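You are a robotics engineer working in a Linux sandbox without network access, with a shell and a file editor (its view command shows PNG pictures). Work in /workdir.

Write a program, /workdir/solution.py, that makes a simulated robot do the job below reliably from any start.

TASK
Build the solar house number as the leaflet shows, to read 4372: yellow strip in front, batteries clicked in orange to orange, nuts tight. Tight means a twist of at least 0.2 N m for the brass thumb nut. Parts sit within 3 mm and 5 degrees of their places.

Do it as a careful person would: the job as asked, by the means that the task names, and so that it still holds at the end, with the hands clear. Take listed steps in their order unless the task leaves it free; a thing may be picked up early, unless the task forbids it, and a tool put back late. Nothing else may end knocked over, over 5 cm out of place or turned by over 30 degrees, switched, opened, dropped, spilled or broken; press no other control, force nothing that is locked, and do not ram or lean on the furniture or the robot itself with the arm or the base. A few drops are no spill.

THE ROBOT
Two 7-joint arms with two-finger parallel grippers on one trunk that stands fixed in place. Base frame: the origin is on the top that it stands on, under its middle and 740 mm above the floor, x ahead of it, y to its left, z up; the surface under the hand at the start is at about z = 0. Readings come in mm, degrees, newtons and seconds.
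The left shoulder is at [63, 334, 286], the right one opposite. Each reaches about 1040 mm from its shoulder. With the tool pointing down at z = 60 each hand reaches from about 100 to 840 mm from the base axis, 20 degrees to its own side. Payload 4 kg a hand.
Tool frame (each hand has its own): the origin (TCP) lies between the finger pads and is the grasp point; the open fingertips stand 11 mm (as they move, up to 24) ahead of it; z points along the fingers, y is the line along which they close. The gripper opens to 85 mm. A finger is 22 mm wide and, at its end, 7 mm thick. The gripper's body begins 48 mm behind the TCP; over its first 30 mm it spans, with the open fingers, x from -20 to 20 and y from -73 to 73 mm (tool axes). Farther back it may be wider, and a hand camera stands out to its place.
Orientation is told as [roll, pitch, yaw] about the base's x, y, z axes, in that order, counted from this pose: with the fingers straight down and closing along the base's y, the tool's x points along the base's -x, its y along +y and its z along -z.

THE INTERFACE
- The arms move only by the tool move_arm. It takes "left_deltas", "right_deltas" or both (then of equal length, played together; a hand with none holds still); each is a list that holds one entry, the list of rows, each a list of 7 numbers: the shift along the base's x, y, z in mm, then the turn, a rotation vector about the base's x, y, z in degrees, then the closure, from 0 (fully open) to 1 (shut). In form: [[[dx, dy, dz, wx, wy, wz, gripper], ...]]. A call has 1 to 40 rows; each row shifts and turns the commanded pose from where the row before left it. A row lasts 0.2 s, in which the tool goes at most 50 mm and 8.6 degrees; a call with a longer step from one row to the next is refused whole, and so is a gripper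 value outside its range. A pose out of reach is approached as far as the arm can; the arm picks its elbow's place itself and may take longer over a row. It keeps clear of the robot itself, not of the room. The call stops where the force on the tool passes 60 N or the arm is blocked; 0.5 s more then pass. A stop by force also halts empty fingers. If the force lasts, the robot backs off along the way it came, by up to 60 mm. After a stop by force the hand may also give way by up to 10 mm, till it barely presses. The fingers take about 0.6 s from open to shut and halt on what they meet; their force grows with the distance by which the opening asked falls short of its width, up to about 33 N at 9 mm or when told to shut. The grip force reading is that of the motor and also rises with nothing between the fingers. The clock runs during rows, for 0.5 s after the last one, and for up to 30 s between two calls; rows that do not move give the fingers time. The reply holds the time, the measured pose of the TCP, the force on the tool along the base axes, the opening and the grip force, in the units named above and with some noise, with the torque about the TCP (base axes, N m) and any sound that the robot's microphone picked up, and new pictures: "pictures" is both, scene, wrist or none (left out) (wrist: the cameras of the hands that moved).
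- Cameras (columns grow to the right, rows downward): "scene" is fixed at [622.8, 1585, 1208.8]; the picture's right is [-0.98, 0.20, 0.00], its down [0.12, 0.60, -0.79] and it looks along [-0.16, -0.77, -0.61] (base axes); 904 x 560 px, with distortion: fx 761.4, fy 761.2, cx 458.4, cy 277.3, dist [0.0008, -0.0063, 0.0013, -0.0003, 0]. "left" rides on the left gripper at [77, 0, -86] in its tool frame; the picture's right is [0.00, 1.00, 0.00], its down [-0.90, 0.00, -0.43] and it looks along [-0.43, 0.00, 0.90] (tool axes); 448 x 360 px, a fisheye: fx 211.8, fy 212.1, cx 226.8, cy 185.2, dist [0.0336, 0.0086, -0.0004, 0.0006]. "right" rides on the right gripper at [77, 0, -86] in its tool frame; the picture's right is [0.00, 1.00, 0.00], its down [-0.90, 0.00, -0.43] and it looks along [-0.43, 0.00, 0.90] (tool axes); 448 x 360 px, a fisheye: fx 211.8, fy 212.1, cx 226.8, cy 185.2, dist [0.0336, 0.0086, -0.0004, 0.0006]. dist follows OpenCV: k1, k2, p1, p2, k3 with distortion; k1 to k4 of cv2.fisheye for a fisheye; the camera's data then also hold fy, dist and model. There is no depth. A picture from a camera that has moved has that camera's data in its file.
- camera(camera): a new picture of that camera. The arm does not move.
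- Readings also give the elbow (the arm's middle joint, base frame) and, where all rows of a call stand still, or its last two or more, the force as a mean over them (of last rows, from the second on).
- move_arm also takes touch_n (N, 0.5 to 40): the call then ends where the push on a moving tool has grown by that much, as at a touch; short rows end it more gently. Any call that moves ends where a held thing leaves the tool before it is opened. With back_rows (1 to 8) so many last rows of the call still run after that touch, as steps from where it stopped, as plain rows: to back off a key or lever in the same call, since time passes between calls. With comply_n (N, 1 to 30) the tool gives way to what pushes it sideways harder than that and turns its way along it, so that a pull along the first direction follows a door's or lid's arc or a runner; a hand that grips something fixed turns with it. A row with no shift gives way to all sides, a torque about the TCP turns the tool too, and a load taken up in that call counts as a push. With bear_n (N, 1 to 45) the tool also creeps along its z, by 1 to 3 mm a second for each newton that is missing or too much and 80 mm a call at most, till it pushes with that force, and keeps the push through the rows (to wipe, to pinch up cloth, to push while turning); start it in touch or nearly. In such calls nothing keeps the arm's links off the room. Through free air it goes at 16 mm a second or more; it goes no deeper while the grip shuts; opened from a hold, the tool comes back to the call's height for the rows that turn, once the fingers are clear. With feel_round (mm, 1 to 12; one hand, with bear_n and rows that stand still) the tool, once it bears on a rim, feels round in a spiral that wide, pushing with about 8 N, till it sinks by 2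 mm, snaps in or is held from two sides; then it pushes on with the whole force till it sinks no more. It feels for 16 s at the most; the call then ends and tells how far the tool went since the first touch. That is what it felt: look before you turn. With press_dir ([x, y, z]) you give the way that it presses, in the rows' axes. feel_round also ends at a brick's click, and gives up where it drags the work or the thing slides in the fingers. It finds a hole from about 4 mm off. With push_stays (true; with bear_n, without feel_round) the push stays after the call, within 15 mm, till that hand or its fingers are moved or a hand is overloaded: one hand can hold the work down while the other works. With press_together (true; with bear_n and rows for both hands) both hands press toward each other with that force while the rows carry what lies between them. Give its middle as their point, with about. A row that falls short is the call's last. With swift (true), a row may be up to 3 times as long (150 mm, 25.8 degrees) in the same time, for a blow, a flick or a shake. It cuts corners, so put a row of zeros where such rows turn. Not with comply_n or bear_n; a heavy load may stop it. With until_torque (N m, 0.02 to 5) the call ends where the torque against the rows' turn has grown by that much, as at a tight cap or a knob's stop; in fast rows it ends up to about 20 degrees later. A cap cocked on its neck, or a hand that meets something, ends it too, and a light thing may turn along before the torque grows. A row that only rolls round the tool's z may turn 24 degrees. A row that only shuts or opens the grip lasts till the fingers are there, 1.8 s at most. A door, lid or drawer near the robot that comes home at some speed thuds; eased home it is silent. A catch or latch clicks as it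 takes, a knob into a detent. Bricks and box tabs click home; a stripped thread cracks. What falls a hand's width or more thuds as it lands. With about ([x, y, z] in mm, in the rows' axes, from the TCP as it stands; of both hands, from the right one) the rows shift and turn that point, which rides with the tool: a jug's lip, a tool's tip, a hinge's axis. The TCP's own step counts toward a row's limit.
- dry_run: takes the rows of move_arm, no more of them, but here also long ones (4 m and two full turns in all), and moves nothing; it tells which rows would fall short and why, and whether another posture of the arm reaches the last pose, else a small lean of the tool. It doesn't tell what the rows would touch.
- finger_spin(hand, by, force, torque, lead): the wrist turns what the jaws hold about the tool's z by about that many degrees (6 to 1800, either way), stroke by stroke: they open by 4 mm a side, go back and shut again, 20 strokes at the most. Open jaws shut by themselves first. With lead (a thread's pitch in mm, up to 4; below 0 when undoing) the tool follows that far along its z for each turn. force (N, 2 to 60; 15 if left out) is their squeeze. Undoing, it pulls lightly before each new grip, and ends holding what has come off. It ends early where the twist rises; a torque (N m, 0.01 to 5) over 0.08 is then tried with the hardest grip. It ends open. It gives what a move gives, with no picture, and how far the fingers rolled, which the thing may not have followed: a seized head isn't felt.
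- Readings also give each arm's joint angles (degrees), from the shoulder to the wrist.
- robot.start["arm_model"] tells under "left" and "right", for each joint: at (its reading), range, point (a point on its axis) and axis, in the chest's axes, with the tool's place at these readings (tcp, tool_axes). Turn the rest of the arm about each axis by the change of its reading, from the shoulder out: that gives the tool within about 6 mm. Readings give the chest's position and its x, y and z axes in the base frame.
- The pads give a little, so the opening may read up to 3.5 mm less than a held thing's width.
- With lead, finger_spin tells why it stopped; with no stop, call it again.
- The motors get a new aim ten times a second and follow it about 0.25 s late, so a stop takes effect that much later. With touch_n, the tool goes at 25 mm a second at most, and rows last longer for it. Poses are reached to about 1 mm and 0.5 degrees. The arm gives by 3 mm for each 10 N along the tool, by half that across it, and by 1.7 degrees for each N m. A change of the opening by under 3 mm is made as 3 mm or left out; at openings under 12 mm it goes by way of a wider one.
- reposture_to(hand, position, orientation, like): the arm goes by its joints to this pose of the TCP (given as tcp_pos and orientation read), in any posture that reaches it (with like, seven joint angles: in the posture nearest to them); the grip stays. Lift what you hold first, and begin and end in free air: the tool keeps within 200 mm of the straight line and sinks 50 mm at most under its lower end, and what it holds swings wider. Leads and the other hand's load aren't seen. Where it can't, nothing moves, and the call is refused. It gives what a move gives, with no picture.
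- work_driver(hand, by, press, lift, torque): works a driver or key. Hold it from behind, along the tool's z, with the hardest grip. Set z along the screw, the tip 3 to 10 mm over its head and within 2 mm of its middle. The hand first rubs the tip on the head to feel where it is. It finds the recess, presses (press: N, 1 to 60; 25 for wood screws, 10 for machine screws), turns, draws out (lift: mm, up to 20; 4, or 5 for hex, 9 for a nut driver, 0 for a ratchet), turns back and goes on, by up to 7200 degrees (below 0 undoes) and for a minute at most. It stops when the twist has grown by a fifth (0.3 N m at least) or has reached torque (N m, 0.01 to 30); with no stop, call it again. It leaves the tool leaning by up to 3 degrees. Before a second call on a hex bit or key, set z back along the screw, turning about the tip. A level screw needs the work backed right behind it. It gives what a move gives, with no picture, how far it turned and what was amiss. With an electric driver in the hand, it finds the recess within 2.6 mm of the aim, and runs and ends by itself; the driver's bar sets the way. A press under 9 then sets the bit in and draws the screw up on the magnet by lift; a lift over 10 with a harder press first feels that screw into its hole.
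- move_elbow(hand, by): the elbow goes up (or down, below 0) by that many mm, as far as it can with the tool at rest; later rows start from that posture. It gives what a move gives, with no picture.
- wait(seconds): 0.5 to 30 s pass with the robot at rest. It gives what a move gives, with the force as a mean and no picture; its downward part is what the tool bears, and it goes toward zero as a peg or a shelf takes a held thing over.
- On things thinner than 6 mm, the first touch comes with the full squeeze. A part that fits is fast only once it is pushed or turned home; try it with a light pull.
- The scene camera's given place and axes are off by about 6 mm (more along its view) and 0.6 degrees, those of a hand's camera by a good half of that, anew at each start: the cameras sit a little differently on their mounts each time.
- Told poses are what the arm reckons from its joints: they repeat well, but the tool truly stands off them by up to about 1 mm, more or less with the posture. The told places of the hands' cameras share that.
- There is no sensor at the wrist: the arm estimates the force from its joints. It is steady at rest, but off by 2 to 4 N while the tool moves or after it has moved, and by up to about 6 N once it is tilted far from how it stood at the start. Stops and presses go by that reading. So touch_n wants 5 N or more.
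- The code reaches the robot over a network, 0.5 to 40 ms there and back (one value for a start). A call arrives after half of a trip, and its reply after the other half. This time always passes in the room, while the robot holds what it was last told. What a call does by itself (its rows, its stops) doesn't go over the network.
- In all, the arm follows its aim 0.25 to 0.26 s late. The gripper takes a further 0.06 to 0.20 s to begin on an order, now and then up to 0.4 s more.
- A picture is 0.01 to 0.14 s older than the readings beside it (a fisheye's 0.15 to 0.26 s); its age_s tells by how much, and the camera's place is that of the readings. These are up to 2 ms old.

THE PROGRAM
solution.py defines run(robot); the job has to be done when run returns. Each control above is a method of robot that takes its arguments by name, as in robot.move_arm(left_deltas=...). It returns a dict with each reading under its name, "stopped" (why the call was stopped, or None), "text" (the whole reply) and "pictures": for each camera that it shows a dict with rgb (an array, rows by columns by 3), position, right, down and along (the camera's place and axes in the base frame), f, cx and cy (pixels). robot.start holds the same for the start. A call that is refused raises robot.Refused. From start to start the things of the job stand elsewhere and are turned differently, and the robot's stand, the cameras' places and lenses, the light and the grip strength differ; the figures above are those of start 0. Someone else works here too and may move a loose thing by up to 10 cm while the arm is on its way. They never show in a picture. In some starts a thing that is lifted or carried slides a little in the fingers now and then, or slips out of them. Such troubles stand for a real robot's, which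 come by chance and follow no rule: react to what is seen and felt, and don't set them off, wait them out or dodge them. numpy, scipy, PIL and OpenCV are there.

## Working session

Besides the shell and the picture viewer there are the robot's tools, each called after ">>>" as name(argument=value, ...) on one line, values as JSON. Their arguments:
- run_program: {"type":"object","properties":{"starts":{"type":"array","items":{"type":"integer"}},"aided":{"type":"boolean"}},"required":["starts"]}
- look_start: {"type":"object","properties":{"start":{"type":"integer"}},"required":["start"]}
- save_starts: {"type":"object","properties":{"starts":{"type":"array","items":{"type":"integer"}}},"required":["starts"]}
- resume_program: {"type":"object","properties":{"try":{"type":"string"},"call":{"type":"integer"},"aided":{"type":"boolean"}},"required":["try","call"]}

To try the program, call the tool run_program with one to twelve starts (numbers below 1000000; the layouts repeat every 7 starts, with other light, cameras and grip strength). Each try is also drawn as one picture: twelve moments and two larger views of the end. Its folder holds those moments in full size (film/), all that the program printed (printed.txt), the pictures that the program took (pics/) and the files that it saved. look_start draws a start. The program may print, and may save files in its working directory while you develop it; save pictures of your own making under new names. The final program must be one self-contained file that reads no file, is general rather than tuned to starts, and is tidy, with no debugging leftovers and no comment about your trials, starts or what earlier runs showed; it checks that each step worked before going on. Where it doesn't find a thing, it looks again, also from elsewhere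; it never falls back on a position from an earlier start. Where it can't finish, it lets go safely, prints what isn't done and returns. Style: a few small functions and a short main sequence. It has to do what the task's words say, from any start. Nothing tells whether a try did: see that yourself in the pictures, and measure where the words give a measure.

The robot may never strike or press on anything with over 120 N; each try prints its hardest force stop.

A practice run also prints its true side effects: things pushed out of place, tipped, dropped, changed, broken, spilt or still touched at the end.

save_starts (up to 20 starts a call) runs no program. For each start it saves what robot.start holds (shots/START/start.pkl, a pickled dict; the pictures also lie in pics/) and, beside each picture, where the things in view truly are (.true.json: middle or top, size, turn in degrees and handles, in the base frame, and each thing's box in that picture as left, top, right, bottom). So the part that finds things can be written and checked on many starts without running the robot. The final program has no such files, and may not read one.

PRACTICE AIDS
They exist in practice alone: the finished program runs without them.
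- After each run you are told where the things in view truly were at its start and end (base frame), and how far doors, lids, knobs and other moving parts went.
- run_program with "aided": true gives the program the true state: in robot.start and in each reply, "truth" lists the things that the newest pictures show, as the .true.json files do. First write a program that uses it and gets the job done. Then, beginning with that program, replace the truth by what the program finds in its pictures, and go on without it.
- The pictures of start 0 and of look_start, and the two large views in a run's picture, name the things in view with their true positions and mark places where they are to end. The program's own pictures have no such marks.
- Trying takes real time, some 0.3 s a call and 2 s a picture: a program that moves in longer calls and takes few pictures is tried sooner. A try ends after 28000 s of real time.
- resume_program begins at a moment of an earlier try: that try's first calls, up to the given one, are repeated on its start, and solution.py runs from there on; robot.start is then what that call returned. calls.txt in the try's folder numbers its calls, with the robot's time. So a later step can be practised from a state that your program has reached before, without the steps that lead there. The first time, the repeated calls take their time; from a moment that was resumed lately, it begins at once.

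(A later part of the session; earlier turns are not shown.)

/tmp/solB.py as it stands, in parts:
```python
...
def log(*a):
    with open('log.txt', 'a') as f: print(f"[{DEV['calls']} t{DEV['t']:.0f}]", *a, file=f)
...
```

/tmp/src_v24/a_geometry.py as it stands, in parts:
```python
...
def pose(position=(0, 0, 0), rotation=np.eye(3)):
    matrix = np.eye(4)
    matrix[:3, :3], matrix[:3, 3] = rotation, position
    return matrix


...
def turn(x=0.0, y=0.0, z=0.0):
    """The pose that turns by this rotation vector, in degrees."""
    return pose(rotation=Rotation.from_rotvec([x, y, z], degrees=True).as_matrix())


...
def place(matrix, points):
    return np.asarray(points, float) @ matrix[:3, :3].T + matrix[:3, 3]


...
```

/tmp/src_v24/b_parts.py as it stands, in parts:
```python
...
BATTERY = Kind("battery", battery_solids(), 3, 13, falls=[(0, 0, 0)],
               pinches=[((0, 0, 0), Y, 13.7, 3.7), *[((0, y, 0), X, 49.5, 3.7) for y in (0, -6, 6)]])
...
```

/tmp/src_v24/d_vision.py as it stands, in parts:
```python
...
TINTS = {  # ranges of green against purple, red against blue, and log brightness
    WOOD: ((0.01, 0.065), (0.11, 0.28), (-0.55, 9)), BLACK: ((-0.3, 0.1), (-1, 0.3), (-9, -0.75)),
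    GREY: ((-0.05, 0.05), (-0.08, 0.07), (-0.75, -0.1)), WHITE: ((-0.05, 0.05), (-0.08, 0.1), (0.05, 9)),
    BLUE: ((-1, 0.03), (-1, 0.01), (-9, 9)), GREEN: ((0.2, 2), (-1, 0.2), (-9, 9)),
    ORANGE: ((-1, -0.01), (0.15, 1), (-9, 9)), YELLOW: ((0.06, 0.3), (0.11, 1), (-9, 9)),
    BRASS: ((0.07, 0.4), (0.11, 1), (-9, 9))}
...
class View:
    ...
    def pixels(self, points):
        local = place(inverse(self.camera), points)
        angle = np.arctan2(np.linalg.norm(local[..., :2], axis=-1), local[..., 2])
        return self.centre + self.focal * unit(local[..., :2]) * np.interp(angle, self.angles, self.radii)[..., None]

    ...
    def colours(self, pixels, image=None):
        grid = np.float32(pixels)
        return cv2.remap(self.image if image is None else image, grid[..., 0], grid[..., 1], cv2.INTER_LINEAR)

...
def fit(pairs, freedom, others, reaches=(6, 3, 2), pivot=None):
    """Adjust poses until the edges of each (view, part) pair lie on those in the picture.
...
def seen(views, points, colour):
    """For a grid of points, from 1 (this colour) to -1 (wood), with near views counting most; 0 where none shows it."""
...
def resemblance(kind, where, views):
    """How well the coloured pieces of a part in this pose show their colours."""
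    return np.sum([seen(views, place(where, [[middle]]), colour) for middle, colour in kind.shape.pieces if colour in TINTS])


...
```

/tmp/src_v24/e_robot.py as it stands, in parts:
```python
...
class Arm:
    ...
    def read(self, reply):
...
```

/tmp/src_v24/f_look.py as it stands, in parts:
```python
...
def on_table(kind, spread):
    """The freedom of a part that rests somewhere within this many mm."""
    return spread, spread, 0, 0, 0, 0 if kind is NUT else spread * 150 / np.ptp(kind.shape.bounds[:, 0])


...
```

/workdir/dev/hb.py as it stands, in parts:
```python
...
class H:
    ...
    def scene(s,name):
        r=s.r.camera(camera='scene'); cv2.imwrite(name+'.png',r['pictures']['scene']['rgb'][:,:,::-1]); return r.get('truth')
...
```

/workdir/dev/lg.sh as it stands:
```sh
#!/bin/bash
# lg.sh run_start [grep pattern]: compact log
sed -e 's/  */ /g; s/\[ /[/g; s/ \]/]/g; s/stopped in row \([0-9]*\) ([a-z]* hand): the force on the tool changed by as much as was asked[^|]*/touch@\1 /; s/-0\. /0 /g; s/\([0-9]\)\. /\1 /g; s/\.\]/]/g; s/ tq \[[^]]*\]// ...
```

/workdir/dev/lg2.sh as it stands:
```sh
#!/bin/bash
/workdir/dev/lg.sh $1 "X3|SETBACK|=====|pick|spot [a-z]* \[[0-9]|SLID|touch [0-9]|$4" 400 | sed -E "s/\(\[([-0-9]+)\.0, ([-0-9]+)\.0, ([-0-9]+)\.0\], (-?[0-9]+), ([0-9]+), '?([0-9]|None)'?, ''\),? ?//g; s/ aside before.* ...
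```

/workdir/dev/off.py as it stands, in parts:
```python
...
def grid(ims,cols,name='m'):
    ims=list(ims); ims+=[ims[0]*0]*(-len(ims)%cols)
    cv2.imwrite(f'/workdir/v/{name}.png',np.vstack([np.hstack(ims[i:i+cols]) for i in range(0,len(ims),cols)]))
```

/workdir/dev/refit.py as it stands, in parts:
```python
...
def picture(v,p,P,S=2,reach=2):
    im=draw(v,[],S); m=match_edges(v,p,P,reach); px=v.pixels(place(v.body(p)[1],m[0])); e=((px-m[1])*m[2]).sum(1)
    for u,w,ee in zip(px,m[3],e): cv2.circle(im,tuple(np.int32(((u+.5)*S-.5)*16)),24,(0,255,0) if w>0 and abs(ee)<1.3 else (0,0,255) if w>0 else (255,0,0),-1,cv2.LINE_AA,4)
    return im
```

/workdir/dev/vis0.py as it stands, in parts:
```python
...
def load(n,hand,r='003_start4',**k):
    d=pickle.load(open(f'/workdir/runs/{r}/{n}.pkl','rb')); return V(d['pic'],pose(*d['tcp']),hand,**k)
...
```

```bash
cd /workdir; cat dev/off.py; cat > /tmp/a.py <<'E'
import sys; sys.path.insert(0,'/workdir/dev'); from refit import *
ims=[]
for run,n in (('030_start48',41),('030_start55',37)):
    v,P=scene(run,n); b=[p for p in P if p.kind is BATTERY and p.carrier is not None][0]
    print(run, resemblance(BATTERY,b.pose,[v]), [ (seen([v],place(b.pose,[[m]]),c), v.pixels(place(b.pose,[m])), v.colours(v.pixels(place(b.pose,[[m]])),v.clear)) for m,c in BATTERY.shape.pieces if c in TINTS])
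    ims.append(picture(v,b,P))
grid(ims,2)
E
OMP_NUM_THREADS=1 python3 /tmp/a.py
```

```text
"""Offline loader: exec the sources, load saved views."""
import sys,pickle,glob,time,json,os
for _f in sorted(glob.glob('/workdir/src/*.py')): exec(compile(open(_f).read(),_f,'exec'))
np.set_printoptions(precision=2,suppress=True,linewidth=200)
class OffArm:
    def __init__(s,hand,mount): s.hand=hand; s.camera=Part(None,mount,s); s.load=s.kind=None
def loadrun(run,numbers=None):
    arms={}; V=[]
    for f in sorted(glob.glob(f'/workdir/runs/{run}/v*.pkl')):
        n=int(f[-7:-4])
        if numbers is not None and n not in numbers: continue
        d=pickle.load(open(f,'rb')); a=arms.setdefault(d['hand'],OffArm(d['hand'],d['mount'])); a.pose,a.width=d['tool'],d['w']
        v=View(d['pic'],a); v.d=d; v.n=n; V.append(v)
    return V,arms
def truth(start):
    out={}
    for f in sorted(glob.glob(f'/workdir/shots/*/pics/*.true.json')):
        if int(f.split('/')[3])%7!=start%7: continue
        for t in json.load(open(f))['things']:
            L=out.setdefault(t['name'],[])
            if not any(np.hypot(*(u[:2,3]-t['centre'][:2]))<10 for u in L): L.append(shift(*t['centre'][:2])@turn(z=t['yaw']))
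    return out
NAMES=dict(frame='frame',rail='rail',hood='hood',tile='tile$',battery='battery',nut='nut',leaflet='leaflet')
def true_of(start,kind):
    import re
    return [T for n,L in truth(start).items() if re.search(NAMES[kind.name],n) for T in L]
def draw(v,parts,S=2,ms=()):
    im=cv2.resize(np.clip(v.image[:,:,::-1],0,255).astype(np.uint8),None,fx=S,fy=S,interpolation=cv2.INTER_CUBIC)
    for p in parts:
        sh,T=v.body(p); o=place(inverse(T),v.camera[:3,3]); fa=sh.normals@o>sh.offsets
        E=sh.edges[fa[sh.edges[:,2]]!=fa[sh.edges[:,3]]]; C=place(T,sh.corners); t=np.linspace(0,1,12)[:,None]
        for e in E: cv2.polylines(im,[np.int32(np.clip((v.pixels(C[e[0]]*(1-t)+C[e[1]]*t)+.5)*S-.5,-1e4,1e4)*16)],False,(0,255,0),1,cv2.LINE_AA,4)
    for m in ms:
        for u,w in zip(m[1],m[3]): cv2.circle(im,tuple(np.int32(((u+.5)*S-.5)*16)),20,(0,0,255) if w>0 else (255,0,0),-1,cv2.LINE_AA,4)
    return im
def grid(ims,cols,name='m'):
    ims=list(ims); ims+=[ims[0]*0]*(-len(ims)%cols)
    cv2.imwrite(f'/workdir/v/{name}.png',np.vstack([np.hstack(ims[i:i+cols]) for i in range(0,len(ims),cols)]))
030_start48 0.0 [(array([[0.]], dtype=float32), array([[228.89, 203.38]]), array([[0.]], dtype=float32)), (array([[0.]], dtype=float32), array([[229.64, 230.25]]), array([[0.]], dtype=float32))]
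030_start55 0.0 [(array([[0.]], dtype=float32), array([[228.49, 206.4 ]]), array([[0.]], dtype=float32)), (array([[0.]], dtype=float32), array([[228.39, 233.67]]), array([[0.]], dtype=float32))]
```

View /workdir/v/m.png

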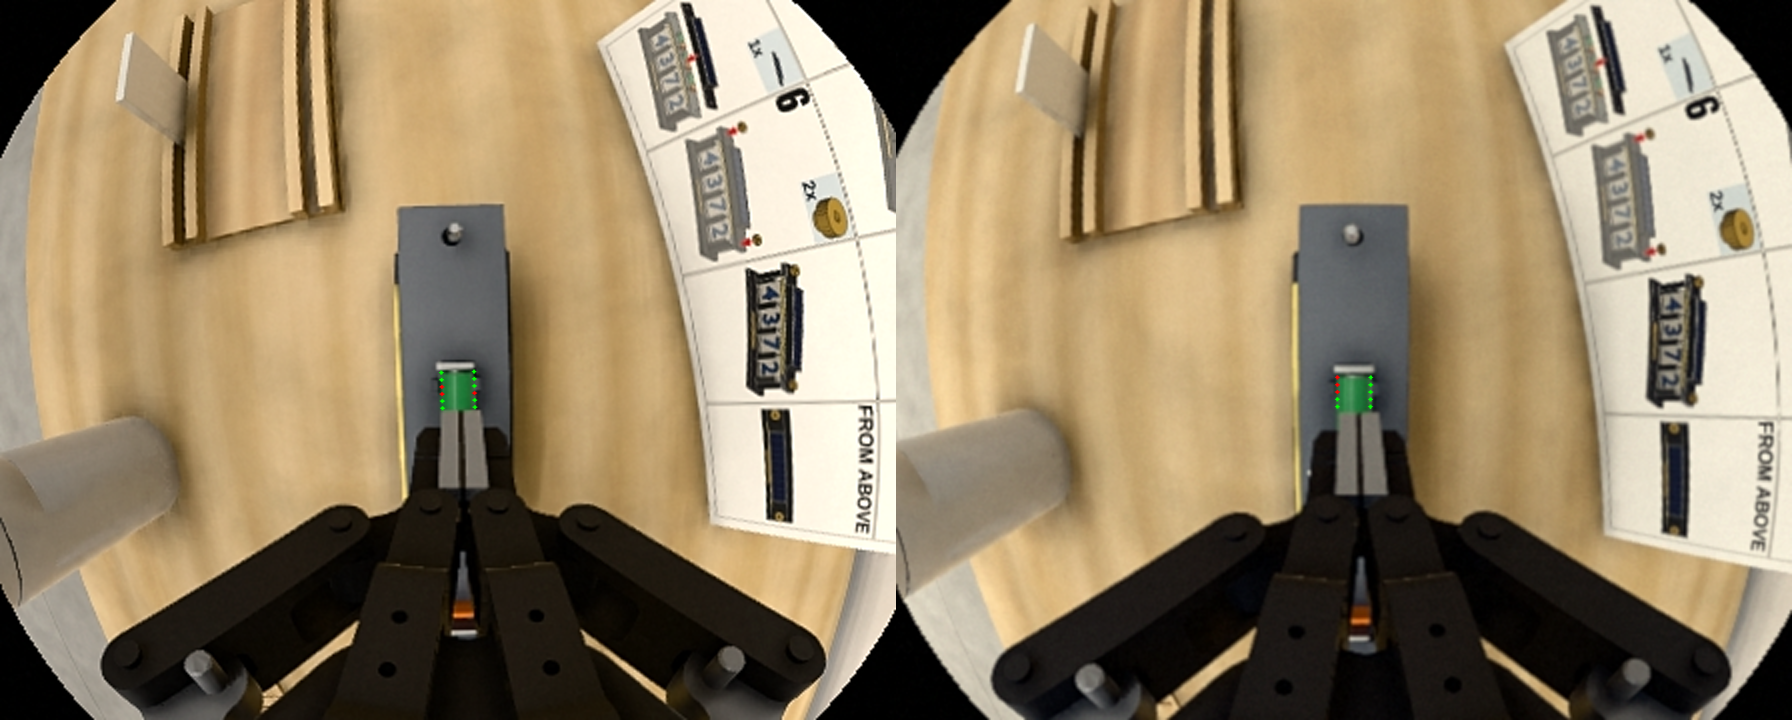

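```bash
cd /workdir; dev/lg.sh 030_start48 . 260 | grep -B6 -A8 REFUSED; echo; dev/lg2.sh 030_start52 "nut 1" 70 "torque asked"; echo; dev/lg2.sh 030_start50 "battery 1" 22 "heard"
```

```text
[433 t930] route left [-28 16 1 125 20 70 -68] -> [-85 35 0 84 0 96 -44] c 30 vias 0 cpu 0.0
[435 t934] spot battery [101, 102, 103, 104] [] cpu 3
[435 t934] truth []
[435 t934] route left [-83 35 4 84 -2 96 -42] -> [104 32 -60 107 37 94 8] c 30 vias -1 cpu 4.0
[435 t934] route left [-83 35 4 84 -2 96 -42] -> [104 32 -60 107 37 94 8] c 20 vias -1 cpu 4.6
[435 t934] route left [-83 35 4 84 -2 96 -42] -> [104 32 -60 107 37 94 8] c 12 vias 1 cpu 2.0
[437 t955] REFUSED left [93 -30 -79 53 70 77 -29] it found no way there; nothing moved
[441 t959] SETBACK the arm was held up
[442 t960] route left [53 -23 -54 61 43 75 -27] -> [38 -16 0 139 14 44 -131] c 30 vias 0 cpu 0.1
[445 t968] route left [36 -16 -1 139 13 43 -129] -> [61 22 0 115 19 74 -66] c 30 vias 0 cpu 0.0
[448 t973] route left [60 22 -1 114 19 74 -66] -> [10 40 0 76 -3 100 -49] c 30 vias 0 cpu 0.1
[450 t977] route left [11 40 1 76 -4 100 -49] -> [-37 18 0 111 -26 77 -35] c 30 vias 0 cpu 0.1
[452 t980] spot battery [105, 106, 107, 108] [] cpu 6
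[452 t980] truth []
[452 t980] route left [-35 18 3 111 -27 78 -35] -> [-103 7 0 139 -27 67 -92] c 30 vias 0 cpu 0.1

[260 t452] ===== nut 1
[260 t452] pick nut left lean 0 [79 24 0 97 0 60 47]
[276 t492] SETBACK the nut slipped out of the fingers
[291 t527] spot nut v56 [([157, -130, 8], -128, 177)]
[304 t569] spot nut v60 [([157, -130, 8], 49, 180)]
[304 t569] pick nut left lean 0 [72 36 0 75 0 69 112]
[319 t613] SETBACK the nut slipped out of the fingers
[335 t646] spot nut v66 [([224, -245, 8], -33, 179)]
[335 t646] pick nut right lean 20 [69 13 0 118 4 69 8]
[351 t707] touch 8 height -7.24
[368 t739] spot nut v72 [([158, -133, 13], -89, 90)]
[368 t739] pick nut left lean 45 [89 40 -28 94 57 84 39]
[387 t812] touch 8 height -1.31
[405 t850] spot nut v78 [([158, -134, 8], -103, 0)]
[405 t850] pick nut left lean 0 [78 28 0 90 0 62 116]
[445 t1124] reply left [296.7 444.1 155] f [1.2, -0.2, -1.2] w 39.1 | the twist at the wrist rose to the torque asked for | fingers rolled: 602 / strokes: 7
[449 t1128] touch 8 height -0.44
[451 t1129] ===== nut 2
[451 t1129] pick nut left lean 20 [63 43 0 66 -21 72 -83]
[465 t1188] SETBACK the nut slipped out of the fingers
[482 t1225] spot nut v88 [([157, -87, 11], -112, 51)]
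[496 t1264] spot nut v92 [([158, -87, 13], -98, 90)]
[496 t1264] pick nut right lean 20 [93 4 0 128 24 54 64]
[510 t1320] touch 8 height -1.67
[527 t1357] spot nut v98 [([159, -87, 7], -50, 0)]
[527 t1357] pick nut right lean 0 [68 2 0 126 0 52 32]
[555 t1588] reply right [304.8 144.1 156.3] f [0.5, -0.5, 0.4] w 39.1 | the twist at the wrist rose to the torque asked for | fingers rolled: 432 / strokes: 6
[559 t1593] touch 8 height 0.06

[150 t292] ===== battery 1
[150 t292] pick battery right lean 10 [76 31 0 87 -11 60 77]
[171 t325] touch 9 height 10.62
[178 t345] touch 38 height 6.07
[185 t353] SETBACK the battery did not click in
[186 t354] SLID [-1.5 0 0 0 0 -0] 
[192 t362] touch 9 height 4.21
[198 t384] reply right [416.2 297.8 157] f [0.7, -1.3, 2.3] w 0 | touch@17 | heard: snap
[198 t384] touch 38 height -0.25
[201 t386] ===== battery 2
[201 t386] pick battery right lean 0 [84 28 0 90 0 62 -116]
[220 t418] touch 9 height 1.83
[225 t425] reply right [365.2 245.8 155.6] f [0, -1.1, 2.5] w 0 | touch@16 | heard: snap
[225 t425] touch 38 height -0.51
[228 t428] ===== battery 3
[228 t428] pick battery right lean 0 [86 24 0 97 0 59 62]
[249 t459] reply right [318.7 198.2 144.9] f [-2.9, -3.7, 1.1] w 13.7 | touch@6 | heard: snap
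[249 t459] touch 9 height -0.50
[254 t466] touch 38 height -0.74
[257 t468] ===== hood
[257 t468] pick hood right lean 0 [75 10 0 118 0 51 -39]
[275 t494] touch 10 height 0.73
```

```bash
cd /workdir; dev/lg2.sh 030_start44 "battery 1" 70 NONE | grep -v touch; echo; dev/lg2.sh 030_start49 "hood" 70 NONE| grep -v touch; echo;  dev/lg2.sh 030_start51 "nut 1" 70 NONE| grep -v touch
```

```text
[160 t323] ===== battery 1
[160 t323] pick battery left lean 0 [97 30 0 87 0 63 -115]
[188 t369] ===== battery 2
[188 t369] pick battery left lean 0 [93 34 0 80 0 66 -111]
[193 t380] SETBACK the battery is no longer where it was
[210 t417] spot battery v43 [([14, -196, 11], -161, 0), ([29, -236, 11], 19, 0)]
[210 t417] pick battery left lean 0 [95 35 0 79 0 67 66]
[244 t480] ===== battery 3
[244 t480] pick battery left lean 10 [88 34 -13 83 15 56 145]
[264 t528] pick battery left lean 10 [84 27 0 94 1 70 7]
[290 t571] ===== hood
[290 t571] pick hood left lean 0 [71 60 0 30 0 91 16]
[311 t600] ===== nut 1
[311 t600] pick nut left lean 20 [73 41 0 69 -21 68 -89]
[327 t651] pick nut right lean 0 [83 26 0 93 0 61 -10]
[374 t927] ===== nut 2
[385 t948] spot nut v69 []
[396 t992] spot nut v73 []
[414 t1050] spot nut v77 [([241, 292, 12], 154, 50)]
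[431 t1106] spot nut v81 []
[442 t1140] spot nut v85 []
[459 t1194] spot nut v89 []
[475 t1244] spot nut v93 [([15, -394, 13], -79, 91)]
[492 t1302] spot nut v97 [([6, -393, 6], -87, 0)]
[492 t1302] pick nut right lean 45 [-120 20 0 127 3 77 2]
[514 t1385] pick nut right lean 0 [83 26 0 93 0 61 5]

[220 t390] ===== hood
[220 t390] pick hood left lean 0 [74 29 0 90 0 61 54]
[225 t397] SETBACK the hood is no longer where it was
[241 t427] spot hood v46 [([231, -173, 12], -131, 0)]
[241 t427] pick hood right lean 10 [44 6 0 124 1 60 5]
[265 t470] ===== nut 1
[265 t470] pick nut right lean 0 [91 23 0 99 0 59 54]
[280 t512] pick nut left lean 0 [58 28 0 89 0 62 -137]
[321 t756] ===== nut 2
[333 t779] spot nut v60 []
[345 t814] spot nut v64 []
[358 t853] spot nut v68 []
[376 t908] spot nut v72 []
[389 t952] spot nut v76 []
[400 t986] spot nut v80 []
[412 t1023] spot nut v84 []
[427 t1071] spot nut v88 [([78, 295, 12], -10, 50)]
[443 t1120] spot nut v92 []
[459 t1181] spot nut v96 []
[476 t1233] spot nut v100 []
[498 t1300] spot nut v104 [([33, -153, 8], -30, 0)]
[503 t1333] SETBACK no free way for the arm
[514 t1374] spot nut v108 [([33, -153, 7], -150, 0)]
[514 t1374] pick nut left lean 0 [93 29 0 88 0 63 -93]

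[286 t532] ===== nut 1
[286 t532] pick nut left lean 20 [73 41 0 70 -21 68 -90]
[303 t583] pick nut right lean 0 [83 26 0 93 0 61 110]
[345 t829] ===== nut 2
[358 t858] spot nut v64 []
[369 t901] spot nut v68 []
[386 t954] spot nut v72 []
[402 t1006] spot nut v76 []
[421 t1069] spot nut v80 [([224, 378, 12], -150, 50)]
[436 t1113] spot nut v84 []
[448 t1148] spot nut v88 []
[464 t1195] spot nut v92 [([19, -394, 12], -94, 50)]
[479 t1246] spot nut v96 [([6, -393, 8], -104, 0)]
[479 t1246] pick nut right lean 32 [-133 8 0 133 -1 72 -1]
[500 t1323] pick nut right lean 0 [83 26 0 93 0 61 65]
```

```bash
cd /workdir; diff -r src /tmp/src_v24 && echo same; dev/lg.sh 030_start52 . 200 | awk '/===== nut 1/{p=1} p' | grep -B9 "slipped" | cut -c1-190
```

```text
same
[260 t452] ===== nut 1
[260 t452] pick nut left lean 0 [79 24 0 97 0 60 47]
[261 t457] route right [68 58 -2 32 1 90 22] -> [-110 9 0 74 0 97 0] c 30 vias 1 cpu 0.8
[265 t470] route left [-107 9 4 74 0 97 1] -> [79 24 0 97 0 60 47] c 30 vias 1 cpu 0.1
[270 t482] fit v54 nut 0.92 d[-0.4 1.1 0 0 0 0] 
[272 t484] fit v55 nut 0.68 d[0.1 0.3 0 0 0 0] 
[275 t490] route left [77 24 -3 97 1 60 46] -> [-26 3 0 126 0 51 -65] c 30 vias 1 cpu 0.3
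[276 t492] reply left [252.4 -59 217.1] f [0.7, 0.2, -1.9] w 0.0 | stopped (left hand): the held thing left the tool; the commanded pose is now the measured one | heard: thud
[276 t492] SETBACK the nut slipped out of the fingers
--
[301 t565] route right [34 36 0 90 -18 85 -122] -> [88 38 0 86 2 91 -96] c 30 vias 1 cpu 0.1
[304 t569] spot nut [60, 61, 62, 63] [([225.0, -186.0, 8.0], 26, 0, None, ''), ([157.0, -130.0, 8.0], 49, 180, None, 'new')] cpu 10
[304 t569] truth []
[304 t569] pick nut left lean 0 [72 36 0 75 0 69 112]
[305 t583] route right [88 38 0 86 2 91 -96] -> [-110 9 0 74 0 97 0] c 30 vias 0 cpu 0.0
[309 t594] route left [-107 9 4 74 -1 97 1] -> [72 36 0 75 0 69 112] c 30 vias 1 cpu 0.3
[314 t606] fit v64 nut 0.86 d[0 0.4 0 0 0 0] 
[316 t608] fit v65 nut 0.75 d[0.4 0.1 0 0 0 0] 
[319 t613] reply left [225.5 -185.3 198] f [0.8, 0.6, -0.8] w 0.0 | stopped in row 5 (left hand): the held thing left the tool; the commanded pose is now the measured one | heard: thud
[319 t613] SETBACK the nut slipped out of the fingers
--
[449 t1128] reply left [297.1 444 162.9] f [-0.9, -0.8, 1.7] w 0.0 | touch@7 | 
[449 t1128] touch 8 height -0.44 aside before [-0.29 -1.2] after [-0.29 -0.4] f [-0.9 -0.8 1.7]
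[451 t1129] ===== nut 2
[451 t1129] pick nut left lean 20 [63 43 0 66 -21 72 -83]
[452 t1160] route left [-19 3 7 127 0 50 30] -> [63 43 0 66 -21 72 -83] c 30 vias 1 cpu 0.2
[456 t1169] fit v86 nut 0.87 d[-0.1 0.7 0 0 0 0] 
[458 t1171] fit v87 nut 0.91 d[-0.5 -0.3 0 0 0 0] 
[461 t1177] route left [62 43 -1 66 -20 72 -83] -> [43 55 0 84 -72 80 122] c 30 vias 1 cpu 0.1
[465 t1188] reply left [214.6 -244 240.8] f [0.8, 0.7, -3.3] w 0.0 | stopped (left hand): the held thing left the tool; the commanded pose is now the measured one | heard: thud
[465 t1188] SETBACK the nut slipped out of the fingers
```

```bash
cd /workdir; cat > /tmp/a.py <<'E'
import sys; sys.path.insert(0,'/workdir/dev'); from refit import *
for d in sorted(glob.glob('/workdir/runs/030_*')+glob.glob('/workdir/runs/024_*')):
    run=d.split('/')[-1]; out=[]
    for f in sorted(glob.glob(d+'/v*.pkl')):
        n=int(f[-7:-4]); D=pickle.load(open(f,'rb'))
        if D['w']<1 and any(k=='battery' and c is not None for k,l,c,_ in D['state']):
            v,P=scene(run,n); B=[p for p in P if p.kind is BATTERY and p.carrier is not None]
            b=min(B,key=lambda p:np.linalg.norm((p.middle-v.tool[:3,3])[:2]))
            out.append('v%d '%n+' '.join('%.2f/%.1f'%(seen([v],place(b.pose,[[m]]),c)[0,0], v.colours(v.pixels(place(b.pose,[[m]])),v.clear)[0,0]) for m,c in BATTERY.shape.pieces if c in TINTS))
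    print(run,' | '.join(out))
E
OMP_NUM_THREADS=1 python3 /tmp/a.py
```

```text
024_start32 v41 1.00/1.0 1.00/1.0 | v46 1.00/1.0 0.49/1.0 | v51 1.00/1.0 1.00/1.0
024_start33 v54 1.00/1.0 1.00/1.0 | v60 1.00/1.0 0.00/1.0 | v63 1.00/1.0 1.00/1.0 | v68 1.00/1.0 1.00/1.0
024_start34 
024_start35 v33 1.00/1.0 0.00/0.0 | v38 1.00/1.0 1.00/1.0 | v43 1.00/1.0 1.00/1.0
024_start36 v41 1.00/1.0 0.00/0.0 | v46 1.00/1.0 1.00/1.0 | v55 1.00/1.0 0.00/1.0 | v58 1.00/1.0 1.00/1.0
024_start37 v42 1.00/1.0 1.00/1.0 | v47 1.00/1.0 1.00/1.0 | v56 1.00/1.0 1.00/1.0 | v68 0.00/1.0 0.00/1.0 | v69 0.00/1.0 0.00/1.0 | v70 0.00/1.0 0.00/1.0 | v71 0.00/1.0 0.00/1.0 | v72 0.00/1.0 0.00/1.0 | v73 0.00/1.0 0.00/1.0 | v92 0.00/1.0 0.00/1.0 | v97 0.00/1.0 0.00/1.0 | v98 0.00/0.0 0.00/0.0 | v99 0.00/0.0 0.00/1.0 | v100 0.00/1.0 0.84/1.0 | v101 0.00/0.0 0.00/0.0 | v102 0.00/0.0 0.00/0.0 | v103 0.00/0.0 0.00/0.0
024_start38 v41 1.00/1.0 0.00/0.0 | v44 1.00/1.0 0.00/0.0 | v49 1.00/1.0 1.00/1.0 | v54 1.00/1.0 1.00/1.0
024_start39 v41 1.00/1.0 1.00/1.0 | v44 1.00/1.0 1.00/1.0 | v49 1.00/1.0 0.76/1.0 | v54 1.00/1.0 1.00/1.0
024_start40 v41 1.00/1.0 1.00/1.0 | v46 1.00/1.0 1.00/1.0 | v51 1.00/1.0 1.00/1.0
024_start41 v37 0.00/0.0 0.00/0.0 | v77 1.00/1.0 0.00/0.0 | v81 1.00/1.0 0.00/0.0 | v93 1.00/1.0 0.00/0.0 | v94 1.00/1.0 1.00/1.0 | v95 1.00/1.0 1.00/1.0 | v105 1.00/1.0 1.00/0.6
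024_start42 
024_start43 v42 1.00/1.0 0.00/0.0 | v47 1.00/1.0 1.00/1.0 | v52 1.00/1.0 1.00/1.0 | v66 0.00/0.0 0.00/0.0 | v68 0.00/0.0 0.00/0.0 | v69 0.00/1.0 0.00/1.0 | v70 0.00/0.0 0.00/0.0 | v71 0.00/0.0 0.00/0.0
030_start44 v41 1.00/1.0 1.00/1.0 | v51 1.00/1.0 1.00/1.0 | v58 1.00/1.0 1.00/1.0 | v69 0.00/1.0 0.00/1.0 | v70 0.00/1.0 0.00/1.0 | v71 0.00/1.0 0.00/1.0 | v72 0.00/1.0 0.00/1.0 | v73 0.00/0.0 0.00/0.0 | v74 0.00/1.0 0.00/1.0 | v75 0.00/1.0 0.00/1.0 | v76 0.00/1.0 0.00/1.0 | v77 0.00/1.0 0.00/1.0 | v78 0.00/1.0 0.00/1.0 | v94 0.00/1.0 0.00/1.0 | v95 0.00/0.0 0.00/0.0 | v96 0.00/0.0 0.00/0.6 | v97 0.00/1.0 0.00/1.0 | v98 0.00/0.0 0.00/0.0 | v99 0.00/0.0 0.00/0.0 | v100 0.00/0.0 0.00/0.0
030_start45 v47 1.00/1.0 1.00/1.0 | v52 1.00/1.0 1.00/0.2 | v57 1.00/1.0 1.00/1.0
030_start46 v37 1.00/1.0 1.00/1.0 | v42 1.00/1.0 0.00/1.0 | v61 0.99/1.0 1.00/1.0 | v96 0.00/0.0 0.00/0.0 | v97 0.00/0.0 0.00/0.0 | v98 0.99/1.0 0.00/0.0 | v99 0.00/0.0 0.00/0.0 | v100 0.96/1.0 0.00/1.0 | v101 1.00/1.0 0.00/0.0 | v102 1.00/1.0 0.00/0.0 | v103 0.99/1.0 0.00/1.0 | v104 0.98/1.0 0.00/1.0 | v105 0.00/0.0 0.00/0.0 | v106 0.00/0.0 0.00/0.0 | v107 0.00/0.0 0.00/0.0 | v108 0.21/1.0 0.00/1.0 | v109 0.88/1.0 -0.03/1.0 | v110 0.00/0.0 0.00/0.0 | v111 0.00/0.0 0.00/0.0 | v112 0.00/0.0 0.00/0.0 | v113 0.00/0.0 0.00/0.0 | v114 0.00/0.0 0.00/0.0 | v115 0.00/0.0 0.00/0.0 | v116 0.05/1.0 0.00/1.0
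030_start47 v41 1.00/1.0 0.00/0.0 | v46 1.00/1.0 1.00/1.0 | v51 1.00/1.0 1.00/1.0
030_start48 v41 0.00/0.0 0.00/0.0 | v55 1.00/1.0 1.00/1.0 | v60 1.00/1.0 1.00/1.0 | v61 1.00/1.0 1.00/1.0 | v62 1.00/1.0 1.00/1.0 | v63 1.00/1.0 1.00/1.0 | v64 1.00/1.0 -0.08/1.0 | v65 1.00/1.0 1.00/1.0 | v66 0.25/1.0 0.99/1.0 | v67 0.00/0.0 0.00/0.0 | v68 1.00/1.0 1.00/1.0 | v69 0.99/1.0 0.54/1.0 | v70 0.00/0.0 0.00/0.0 | v71 1.00/1.0 1.00/1.0 | v72 1.00/1.0 0.58/1.0 | v75 1.00/1.0 1.00/1.0 | v76 0.00/0.0 0.38/1.0 | v77 1.00/1.0 0.00/0.0 | v78 1.00/1.0 1.00/1.0 | v79 0.00/0.0 0.00/0.0 | v80 0.00/0.0 0.00/1.0 | v81 0.98/1.0 0.98/1.0 | v82 0.00/0.0 0.00/0.0 | v83 0.99/1.0 1.00/1.0 | v84 0.00/0.0 0.00/0.0 | v85 0.00/0.0 0.00/0.0 | v86 0.00/0.0 0.00/0.0 | v87 0.99/1.0 0.99/1.0 | v88 0.00/0.0 0.00/0.0 | v89 0.00/0.0 0.00/0.0 | v90 -0.40/1.0 0.83/1.0 | v91 0.00/0.0 0.00/0.0 | v92 0.00/0.0 0.00/0.0 | v93 0.99/1.0 0.66/1.0 | v94 0.00/0.0 0.00/0.0 | v95 1.00/1.0 0.00/0.0 | v96 0.98/1.0 0.00/1.0 | v97 0.00/1.0 0.00/1.0 | v98 0.00/0.0 0.00/0.0 | v99 0.00/0.0 0.00/0.0 | v100 0.00/0.0 0.00/0.0 | v101 0.00/0.0 0.00/0.0 | v102 0.00/0.0 0.00/0.0 | v103 0.00/0.0 0.00/0.0 | v104 0.00/0.0 0.00/0.0
030_start49 v33 1.00/1.0 1.00/1.0 | v38 1.00/1.0 0.31/1.0 | v43 1.00/1.0 1.00/1.0 | v48 0.00/0.0 0.00/0.0 | v49 0.00/0.0 0.00/0.0 | v60 0.00/1.0 0.00/1.0 | v61 0.00/1.0 0.00/1.0 | v62 0.00/1.0 0.00/1.0 | v63 0.00/1.0 0.00/1.0 | v64 0.00/1.0 0.00/1.0 | v65 0.00/1.0 0.00/1.0 | v66 0.00/1.0 0.00/0.0 | v67 0.00/1.0 0.00/1.0 | v68 0.00/1.0 0.00/1.0 | v69 0.00/1.0 0.00/1.0 | v70 0.00/1.0 0.00/1.0 | v71 0.00/1.0 0.00/1.0 | v75 0.00/1.0 0.00/1.0 | v76 0.00/1.0 0.00/1.0 | v77 0.00/0.0 0.00/0.0 | v78 0.00/1.0 0.00/1.0 | v79 0.00/1.0 0.00/1.0 | v80 0.00/0.9 0.00/0.0 | v81 0.00/0.0 0.00/0.0 | v82 0.00/0.0 0.00/0.0 | v83 0.00/0.0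 0.00/0.0 | v84 0.00/0.0 0.00/0.0 | v85 0.00/1.0 0.99/1.0 | v86 0.00/1.0 0.00/1.0 | v87 0.00/1.0 0.00/1.0 | v88 0.00/1.0 0.00/1.0 | v89 0.00/0.0 0.00/0.0 | v90 0.00/0.0 0.00/0.0 | v91 0.00/0.0 0.00/0.0 | v92 0.00/1.0 0.00/1.0 | v93 0.00/1.0 0.00/1.0 | v94 0.00/0.0 0.00/0.0 | v95 0.00/0.0 0.00/0.0 | v96 0.00/1.0 0.00/1.0 | v97 0.00/0.0 0.00/0.0 | v98 0.00/0.0 0.00/0.0 | v99 0.00/0.0 0.00/0.0 | v100 0.00/1.0 0.00/1.0 | v102 0.00/0.0 0.00/0.0 | v103 0.00/1.0 0.00/1.0 | v104 0.00/1.0 0.88/1.0
030_start50 v41 1.00/1.0 0.00/0.0 | v44 1.00/1.0 0.00/0.0 | v49 1.00/1.0 1.00/1.0 | v54 1.00/1.0 1.00/0.8
030_start51 v41 1.00/1.0 1.00/1.0 | v46 1.00/1.0 1.00/1.0 | v53 1.00/1.0 1.00/1.0 | v64 0.00/1.0 0.12/1.0 | v65 0.00/1.0 0.00/1.0 | v66 0.00/1.0 0.00/1.0 | v67 0.00/1.0 0.00/1.0 | v68 0.00/0.0 0.00/0.0 | v69 0.00/1.0 0.00/1.0 | v70 0.00/1.0 0.00/1.0 | v71 0.00/1.0 0.00/1.0 | v72 0.00/1.0 0.00/1.0 | v73 0.00/1.0 0.00/1.0 | v77 0.00/1.0 0.81/1.0 | v78 0.00/0.0 0.00/0.0 | v79 0.00/0.0 0.00/0.0 | v80 0.00/0.0 0.00/0.0 | v81 0.00/0.0 0.00/0.0 | v82 0.00/0.0 0.00/0.0 | v93 0.00/1.0 0.51/1.0 | v94 0.00/0.0 0.00/0.0 | v95 0.00/0.0 0.00/1.0 | v96 0.00/1.0 0.00/1.0 | v97 0.00/0.0 0.00/0.0 | v98 0.00/0.0 0.00/0.0 | v99 0.00/0.0 0.00/0.0
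030_start52 v39 1.00/1.0 0.00/0.0 | v44 1.00/1.0 1.00/0.3 | v49 1.00/1.0 1.00/1.0
030_start53 v37 1.00/1.0 1.00/1.0 | v42 1.00/1.0 0.02/1.0 | v47 1.00/1.0 1.00/1.0
030_start54 v41 1.00/1.0 1.00/1.0 | v46 1.00/1.0 1.00/1.0 | v51 1.00/1.0 1.00/1.0
030_start55 v37 0.00/0.0 0.00/0.0 | v119 1.00/1.0 1.00/1.0
```

```bash
cd /workdir; dev/lg2.sh 024_start41 "battery 1" 70 NONE | cut -c1-150; cat runs/024_start41/printed.txt; ls runs/024_start41 | grep -v pkl
```

```text
[136 t259] ===== battery 1
[136 t259] pick battery right lean 20 [68 26 0 97 -19 68 128]
[149 t284] SLID [-3.4 -0.3 3.3 0 -0.4 -0] 
[159 t299] touch 9 height -0.09
[165 t309] touch 38 height 4.95
[168 t311] SETBACK the battery fell out of its bay
[182 t341] spot battery v38 []
[182 t341] pick battery left lean 10 [68 9 0 120 -12 54 -70]
[202 t381] touch 9 height 16.38
[205 t383] SLID [0.5 0.1 -6 0 14.3 -0] 
[209 t391] touch 9 height 19.21
[212 t393] SLID [0.3 -0.1 -3.3 0 14.6 -0] 
[217 t402] touch 9 height 11.16
[223 t408] touch 9 height 12.05
[231 t416] touch 9 height 11.74
[238 t422] touch 9 height 16.01
[245 t429] touch 9 height 11.45
[246 t430] SETBACK the battery does not go in
[247 t430] SETBACK the battery cannot be set down in this grip
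[255 t443] touch 8 height 6.72
[285 t516] spot battery v53 [([120, 30, 13], -171, 0)]
[285 t516] pick battery left lean 10 [68 9 0 120 -12 54 -70]
[298 t557] SETBACK the fingers missed the battery
[329 t631] spot battery v59 [([119, 37, 13], -170, 0)]
[329 t631] pick battery left lean 10 [68 8 0 121 -12 54 110]
[341 t667] SETBACK the fingers did not get down round the battery
[343 t669] pick battery left lean 20 [58 11 0 120 -22 58 125]
[350 t685] SETBACK the fingers missed the battery
[368 t727] spot battery v67 [([118, 45, 13], -170, 0)]
[368 t727] pick battery left lean 0 [79 11 0 116 0 53 -88]
[374 t746] SETBACK the fingers did not get down round the battery
[376 t749] pick battery left lean 10 [69 12 0 115 -12 55 108]
[395 t791] SLID [-2.6 -0.2 2.8 0 -2.4 -0] 
[400 t800] touch 9 height 3.29
[406 t808] touch 38 height 5.50
[413 t816] SETBACK the battery did not click in
[414 t817] SLID [0 0.1 -3.3 0 11.3 0] 
[420 t827] touch 9 height 8.75
[423 t829] SLID [-1.7 -0.1 2.2 0 -3.8 -0] 
[428 t838] touch 9 height 4.96
[433 t844] touch 38 height 0.24
[436 t847] ===== battery 2
[436 t847] pick battery left lean 10 [68 7 0 122 -12 54 110]
[445 t868] SETBACK the fingers did not get down round the battery
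[447 t870] pick battery right lean 20 [85 31 0 89 5 79 13]
[469 t945] touch 8 height 0.27
[471 t948] pick battery right lean 10 [72 38 0 73 -7 61 39]
[478 t959] SETBACK the fingers did not get down round the battery
[480 t962] pick battery right lean 10 [72 39 0 72 -7 61 40]
[498 t988] touch 9 height 1.29
[503 t995] touch 38 height -0.09
[506 t997] ===== battery 3
[519 t1028] spot battery v94 [([280, 277, 6], -65, 0)]
[519 t1028] pick battery right lean 32 [83 39 0 81 37 49 -80]
[537 t1093] touch 8 height 0.98
[539 t1095] pick battery right lean 0 [71 38 0 73 0 69 36]
[558 t1125] touch 9 height 1.44
[563 t1132] touch 38 height -0.56
[566 t1134] ===== hood
[566 t1134] pick hood right lean 0 [35 18 0 107 0 55 67]
[584 t1163] touch 10 height 0.04
[586 t1165] ===== nut 1
[586 t1165] pick nut left lean 0 [64 27 0 92 0 61 -61]
[627 t1396] touch 8 height -0.54
[629 t1397] ===== nut 2
[629 t1397] pick nut left lean 0 [79 27 0 91 0 62 -78]
[664 t1597] touch 8 height -0.54
calls.txt
film.png
log.txt
printed.txt
solution.py
```

```bash
cd /workdir; for s in 32 33 35 37 38 39 40 43; do echo "--- $s"; grep -E "SETBACK|REFUSED" runs/024_start$s/log.txt | cut -c1-120; done; dev/lg.sh 030_start44 . 200 | awk '/===== battery 2/{p=1} p' | grep -v route | head -12;  dev/lg.sh 030_start45 . 200 | awk '/===== rail/{p=1} p' | grep -v route | head -12; dev/lg.sh 030_start45 "spot rail"; dev/lg.sh 030_start44 "spot battery"
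```

```text
--- 32
[360 t852] SETBACK the nut is no longer where it was
--- 33
[129 t266] SETBACK the tile slipped out of the fingers
[297 t552] SETBACK the battery did not click in
--- 35
--- 37
[511 t1371] SETBACK the nut slipped out of the fingers
[585 t1598] SETBACK the nut slipped out of the fingers
[682 t1871] SETBACK the nut is no longer where it was
--- 38
[189 t358] SETBACK the battery did not click in
--- 39
[194 t358] SETBACK the battery did not click in
[386 t902] SETBACK the frame has been moved
[397 t918] SETBACK the frame has been moved
--- 40
--- 43
[328 t756] SETBACK the nut is no longer where it was
[342 t789] SETBACK no free way for the arm
[342 t789] SETBACK no free way for the arm
[342 t789] SETBACK no free way for the arm
[342 t789] SETBACK no free way for the arm
[342 t789] SETBACK no free way for the arm
[342 t789] SETBACK no free way for the arm
[342 t789] SETBACK no free way for the arm
[188 t369] ===== battery 2
[188 t369] pick battery left lean 0 [93 34 0 80 0 66 -111]
[193 t380] fit v42 battery 0.50 d[-2.8 0.5 0 0 0 0.2] 
[193 t380] SETBACK the battery is no longer where it was
[210 t417] spot battery [43, 44, 45, 46] [([14.0, -196.0, 11.0], -161, 0, None, 'new'), ([29.0, -236.0, 11.0], 19, 0, None, 'new')] cpu 7
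[210 t417] truth []
[210 t417] pick battery left lean 0 [95 35 0 79 0 67 66]
[220 t450] fit v47 battery 0.76 d[0.7 0 0 0 0 -0] 
[222 t452] fit v48 battery 0.75 d[0 0.6 0 0 0 -1.1] 
[228 t462] fit v49 battery 0.94 d[0.1 0 0 0 0 -0] 
[228 t462] fit v49 frame 0.93 d[0.4 0 0 0 0 0.2] ; rail 0.96 d[0 0.4 0 0 0 0.1] 
[231 t465] fit v50 battery 0.96 d[0.1 0 0 0 0 0] 
[129 t265] ===== rail
[129 t265] pick rail right lean 10 [79 36 0 77 -1 56 5]
[138 t287] fit v33 rail 0.94 d[-0.8 -0.4 0 0 0 -0] 
[140 t289] fit v34 rail 0.17 d[-1.5 4.5 0 0 0 0.2] 
[140 t289] SETBACK the rail is no longer where it was
[161 t339] spot rail [35, 36, 37, 38] [([190.0, 358.0, 10.0], -97, 0, None, 'new')] cpu 19
[161 t339] truth []
[161 t339] pick rail left lean 32 [-55 9 0 132 -16 69 -19]
[166 t369] fit v39 rail 0.98 d[0.1 0.1 0 0 0 -0.1] 
[168 t371] fit v40 rail 0.87 d[-0.5 -0.4 0 0 0 0] 
[173 t379] fit v41 rail 0.85 d[-0.2 0.2 -1.1 0.1 0.2 -0.2] 
[173 t379] fit v41 frame 0.81 d[0.5 2.7 0 0 0 -0.4] 
[22 t44] spot rail [([176.0, 301.0, 11.0], -97, 0, None, 'new')] cpu 2
[161 t339] spot rail [35, 36, 37, 38] [([190.0, 358.0, 10.0], -97, 0, None, 'new')] cpu 19
[22 t44] spot battery [([3.0, -157.0, 13.0], 18, 0, None, 'new'), ([31.0, -236.0, 13.0], 19, 0, None, 'new'), ([32.0, -191.0, 13.0], 18, 0, None, 'new')] cpu 4
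[210 t417] spot battery [43, 44, 45, 46] [([14.0, -196.0, 11.0], -161, 0, None, 'new'), ([29.0, -236.0, 11.0], 19, 0, None, 'new')] cpu 7
```

```bash
cd /workdir; for f in runs/*/log.txt; do awk -v R=$(dirname $f | cut -d/ -f2) '/ pick /{p=$0; n=0; tp=$2} / fit v/{n++} /left the tool/{r=$0} /slipped out/{gsub(/  +/," ",r); split(r,a,"|"); sub(/ f \[.*/,"",a[1]); print R, $5, "pick",tp, "fits",n, a[1]}' $f; done | cut -c1-150
```

```text
019_start1 rail pick t197] fits 2 [118 t220] reply right [261.7 359.7 194.4]
020_start1 nut pick t684] fits 2 [299 t737] reply left [-92.6 77.4 200.1]
020_start1 nut pick t811] fits 2 [331 t827] reply left [183.6 9.6 155.8]
020_start4 tile pick t212] fits 2 [118 t246] reply right [189.8 363.2 222.2]
023_start100 tile pick t969] fits 2 
023_start100 rail pick t1078] fits 2 
023_start100 battery pick t1295] fits 2 
023_start100 battery pick t1559] fits 2 
023_start100 hood pick t1692] fits 2 
023_start101 tile pick t933] fits 2 
023_start101 rail pick t1070] fits 2 
023_start101 battery pick t1198] fits 2 
023_start101 battery pick t1330] fits 2 
023_start101 hood pick t1477] fits 2 
023_start103 tile pick t654] fits 2 
023_start103 rail pick t726] fits 2 
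023_start103 battery pick t851] fits 2 
023_start110 tile pick t880] fits 2 
023_start110 tile pick t911] fits 2 [403 t955] reply left [263.2 754.7 244.9]
023_start98 tile pick t429] fits 2 
023_start98 rail pick t505] fits 2 
023_start98 battery pick t613] fits 2 
023_start98 battery pick t750] fits 2 
023_start98 hood pick t893] fits 2 
023_start99 tile pick t591] fits 2 
023_start99 rail pick t668] fits 2 
024_start33 tile pick t252] fits 2 [129 t266] reply left [ 70.7 667.2 205. ]
024_start37 nut pick t1304] fits 2 [511 t1371] reply right [ 25.2 -456.8 219.8]
024_start37 nut pick t1536] fits 2 [585 t1598] reply right [ 365.5 -301.6 234.4]
024_start42 rail pick t184] fits 2 [117 t209] reply right [259.7 303. 196.4]
030_start46 battery pick t401] fits 2 [217 t426] reply right [ 177.1 -352.5 158.9]
030_start52 tile pick t100] fits 2 [53 t116] reply left [197.6 603.4 206.2]
030_start52 nut pick t452] fits 2 [276 t492] reply left [252.4 -59. 217.1]
030_start52 nut pick t569] fits 2 [319 t613] reply left [ 225.5 -185.3 198. ]
030_start52 nut pick t1129] fits 2 [465 t1188] reply left [ 214.6 -244. 240.8]
030_start55 battery pick t1348] fits 2 [596 t1372] reply left [327.2 304.8 198.1]
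```

```bash
cd /workdir; cat > /tmp/a.py <<'E'
import sys,re; sys.path.insert(0,'/workdir/dev'); from refit import *
import collections
out=collections.defaultdict(list)
for d in sorted(glob.glob('/workdir/runs/030_*')+glob.glob('/workdir/runs/024_*')):
    run=d.split('/')[-1]; L=open(d+'/log.txt').read().split('\n'); k=0
    for line in L:
        m=re.search(r'\] pick (\w+)',line)
        if m: kind=m.group(1); k=2; continue
        m=re.search(r'fit v(\d+) (\w+) ([\d.]+|nan)',line)
        if m and k:
            k-=1
            if kind not in('battery','rail'): continue
            v,P=scene(run,int(m.group(1))); B=[p for p in P if p.kind.name==kind and p.carrier is None]
            b=min(B,key=lambda p:np.linalg.norm((p.middle-v.tool[:3,3])[:2])); s=b.local
            f1=fit([(v,b)],{b:on_table(b.kind,4)},P,(5,3,2))[b]; r1=resemblance(b.kind,b.pose,[v]); r2=resemblance(b.kind,b.pose@turn(z=180),[v])
            b.local=s@turn(z=180); f2=fit([(v,b)],{b:on_table(b.kind,4)},P,(5,3,2))[b]
            out[kind,k].append((f1,f2,r1,r2))
            if r1-r2<0.5: print(run,m.group(1),kind,k,'%.2f %.2f res %.2f %.2f'%(f1,f2,r1,r2))
for key,a in out.items():
    a=np.array(a); print(key,len(a),'fit',np.percentile(a[:,0],[0,5,50]),'reversed fit',np.percentile(a[:,1],[50,90,100]),'margin',np.percentile(a[:,2]-a[:,3],[0,5,50]))
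E
OMP_NUM_THREADS=1 python3 /tmp/a.py
```

```text
024_start32 43 battery 0 0.60 0.10 res 1.34 1.00
024_start41 43 battery 0 0.60 0.07 res 1.47 1.00
030_start44 42 battery 1 0.50 0.00 res -0.00 0.00
030_start45 34 rail 0 0.17 0.06 res -1.96 3.10
030_start49 35 battery 0 0.70 0.17 res 1.34 1.00
030_start53 39 battery 0 0.70 0.17 res 1.00 1.00
('rail', 1) 24 fit [0.9  0.95 0.99] reversed fit [0.7  0.74 0.75] margin [8.53 8.93 9.89]
('rail', 0) 24 fit [0.17 0.88 0.99] reversed fit [0.57 0.61 0.64] margin [-5.06  6.51  8.74]
('battery', 1) 82 fit [0.5  0.73 0.91] reversed fit [0.22 0.39 0.42] margin [-0.  1.  1.]
('battery', 0) 81 fit [0.51 0.6  0.71] reversed fit [0.13 0.26 0.35] margin [0.   0.75 1.  ]
```

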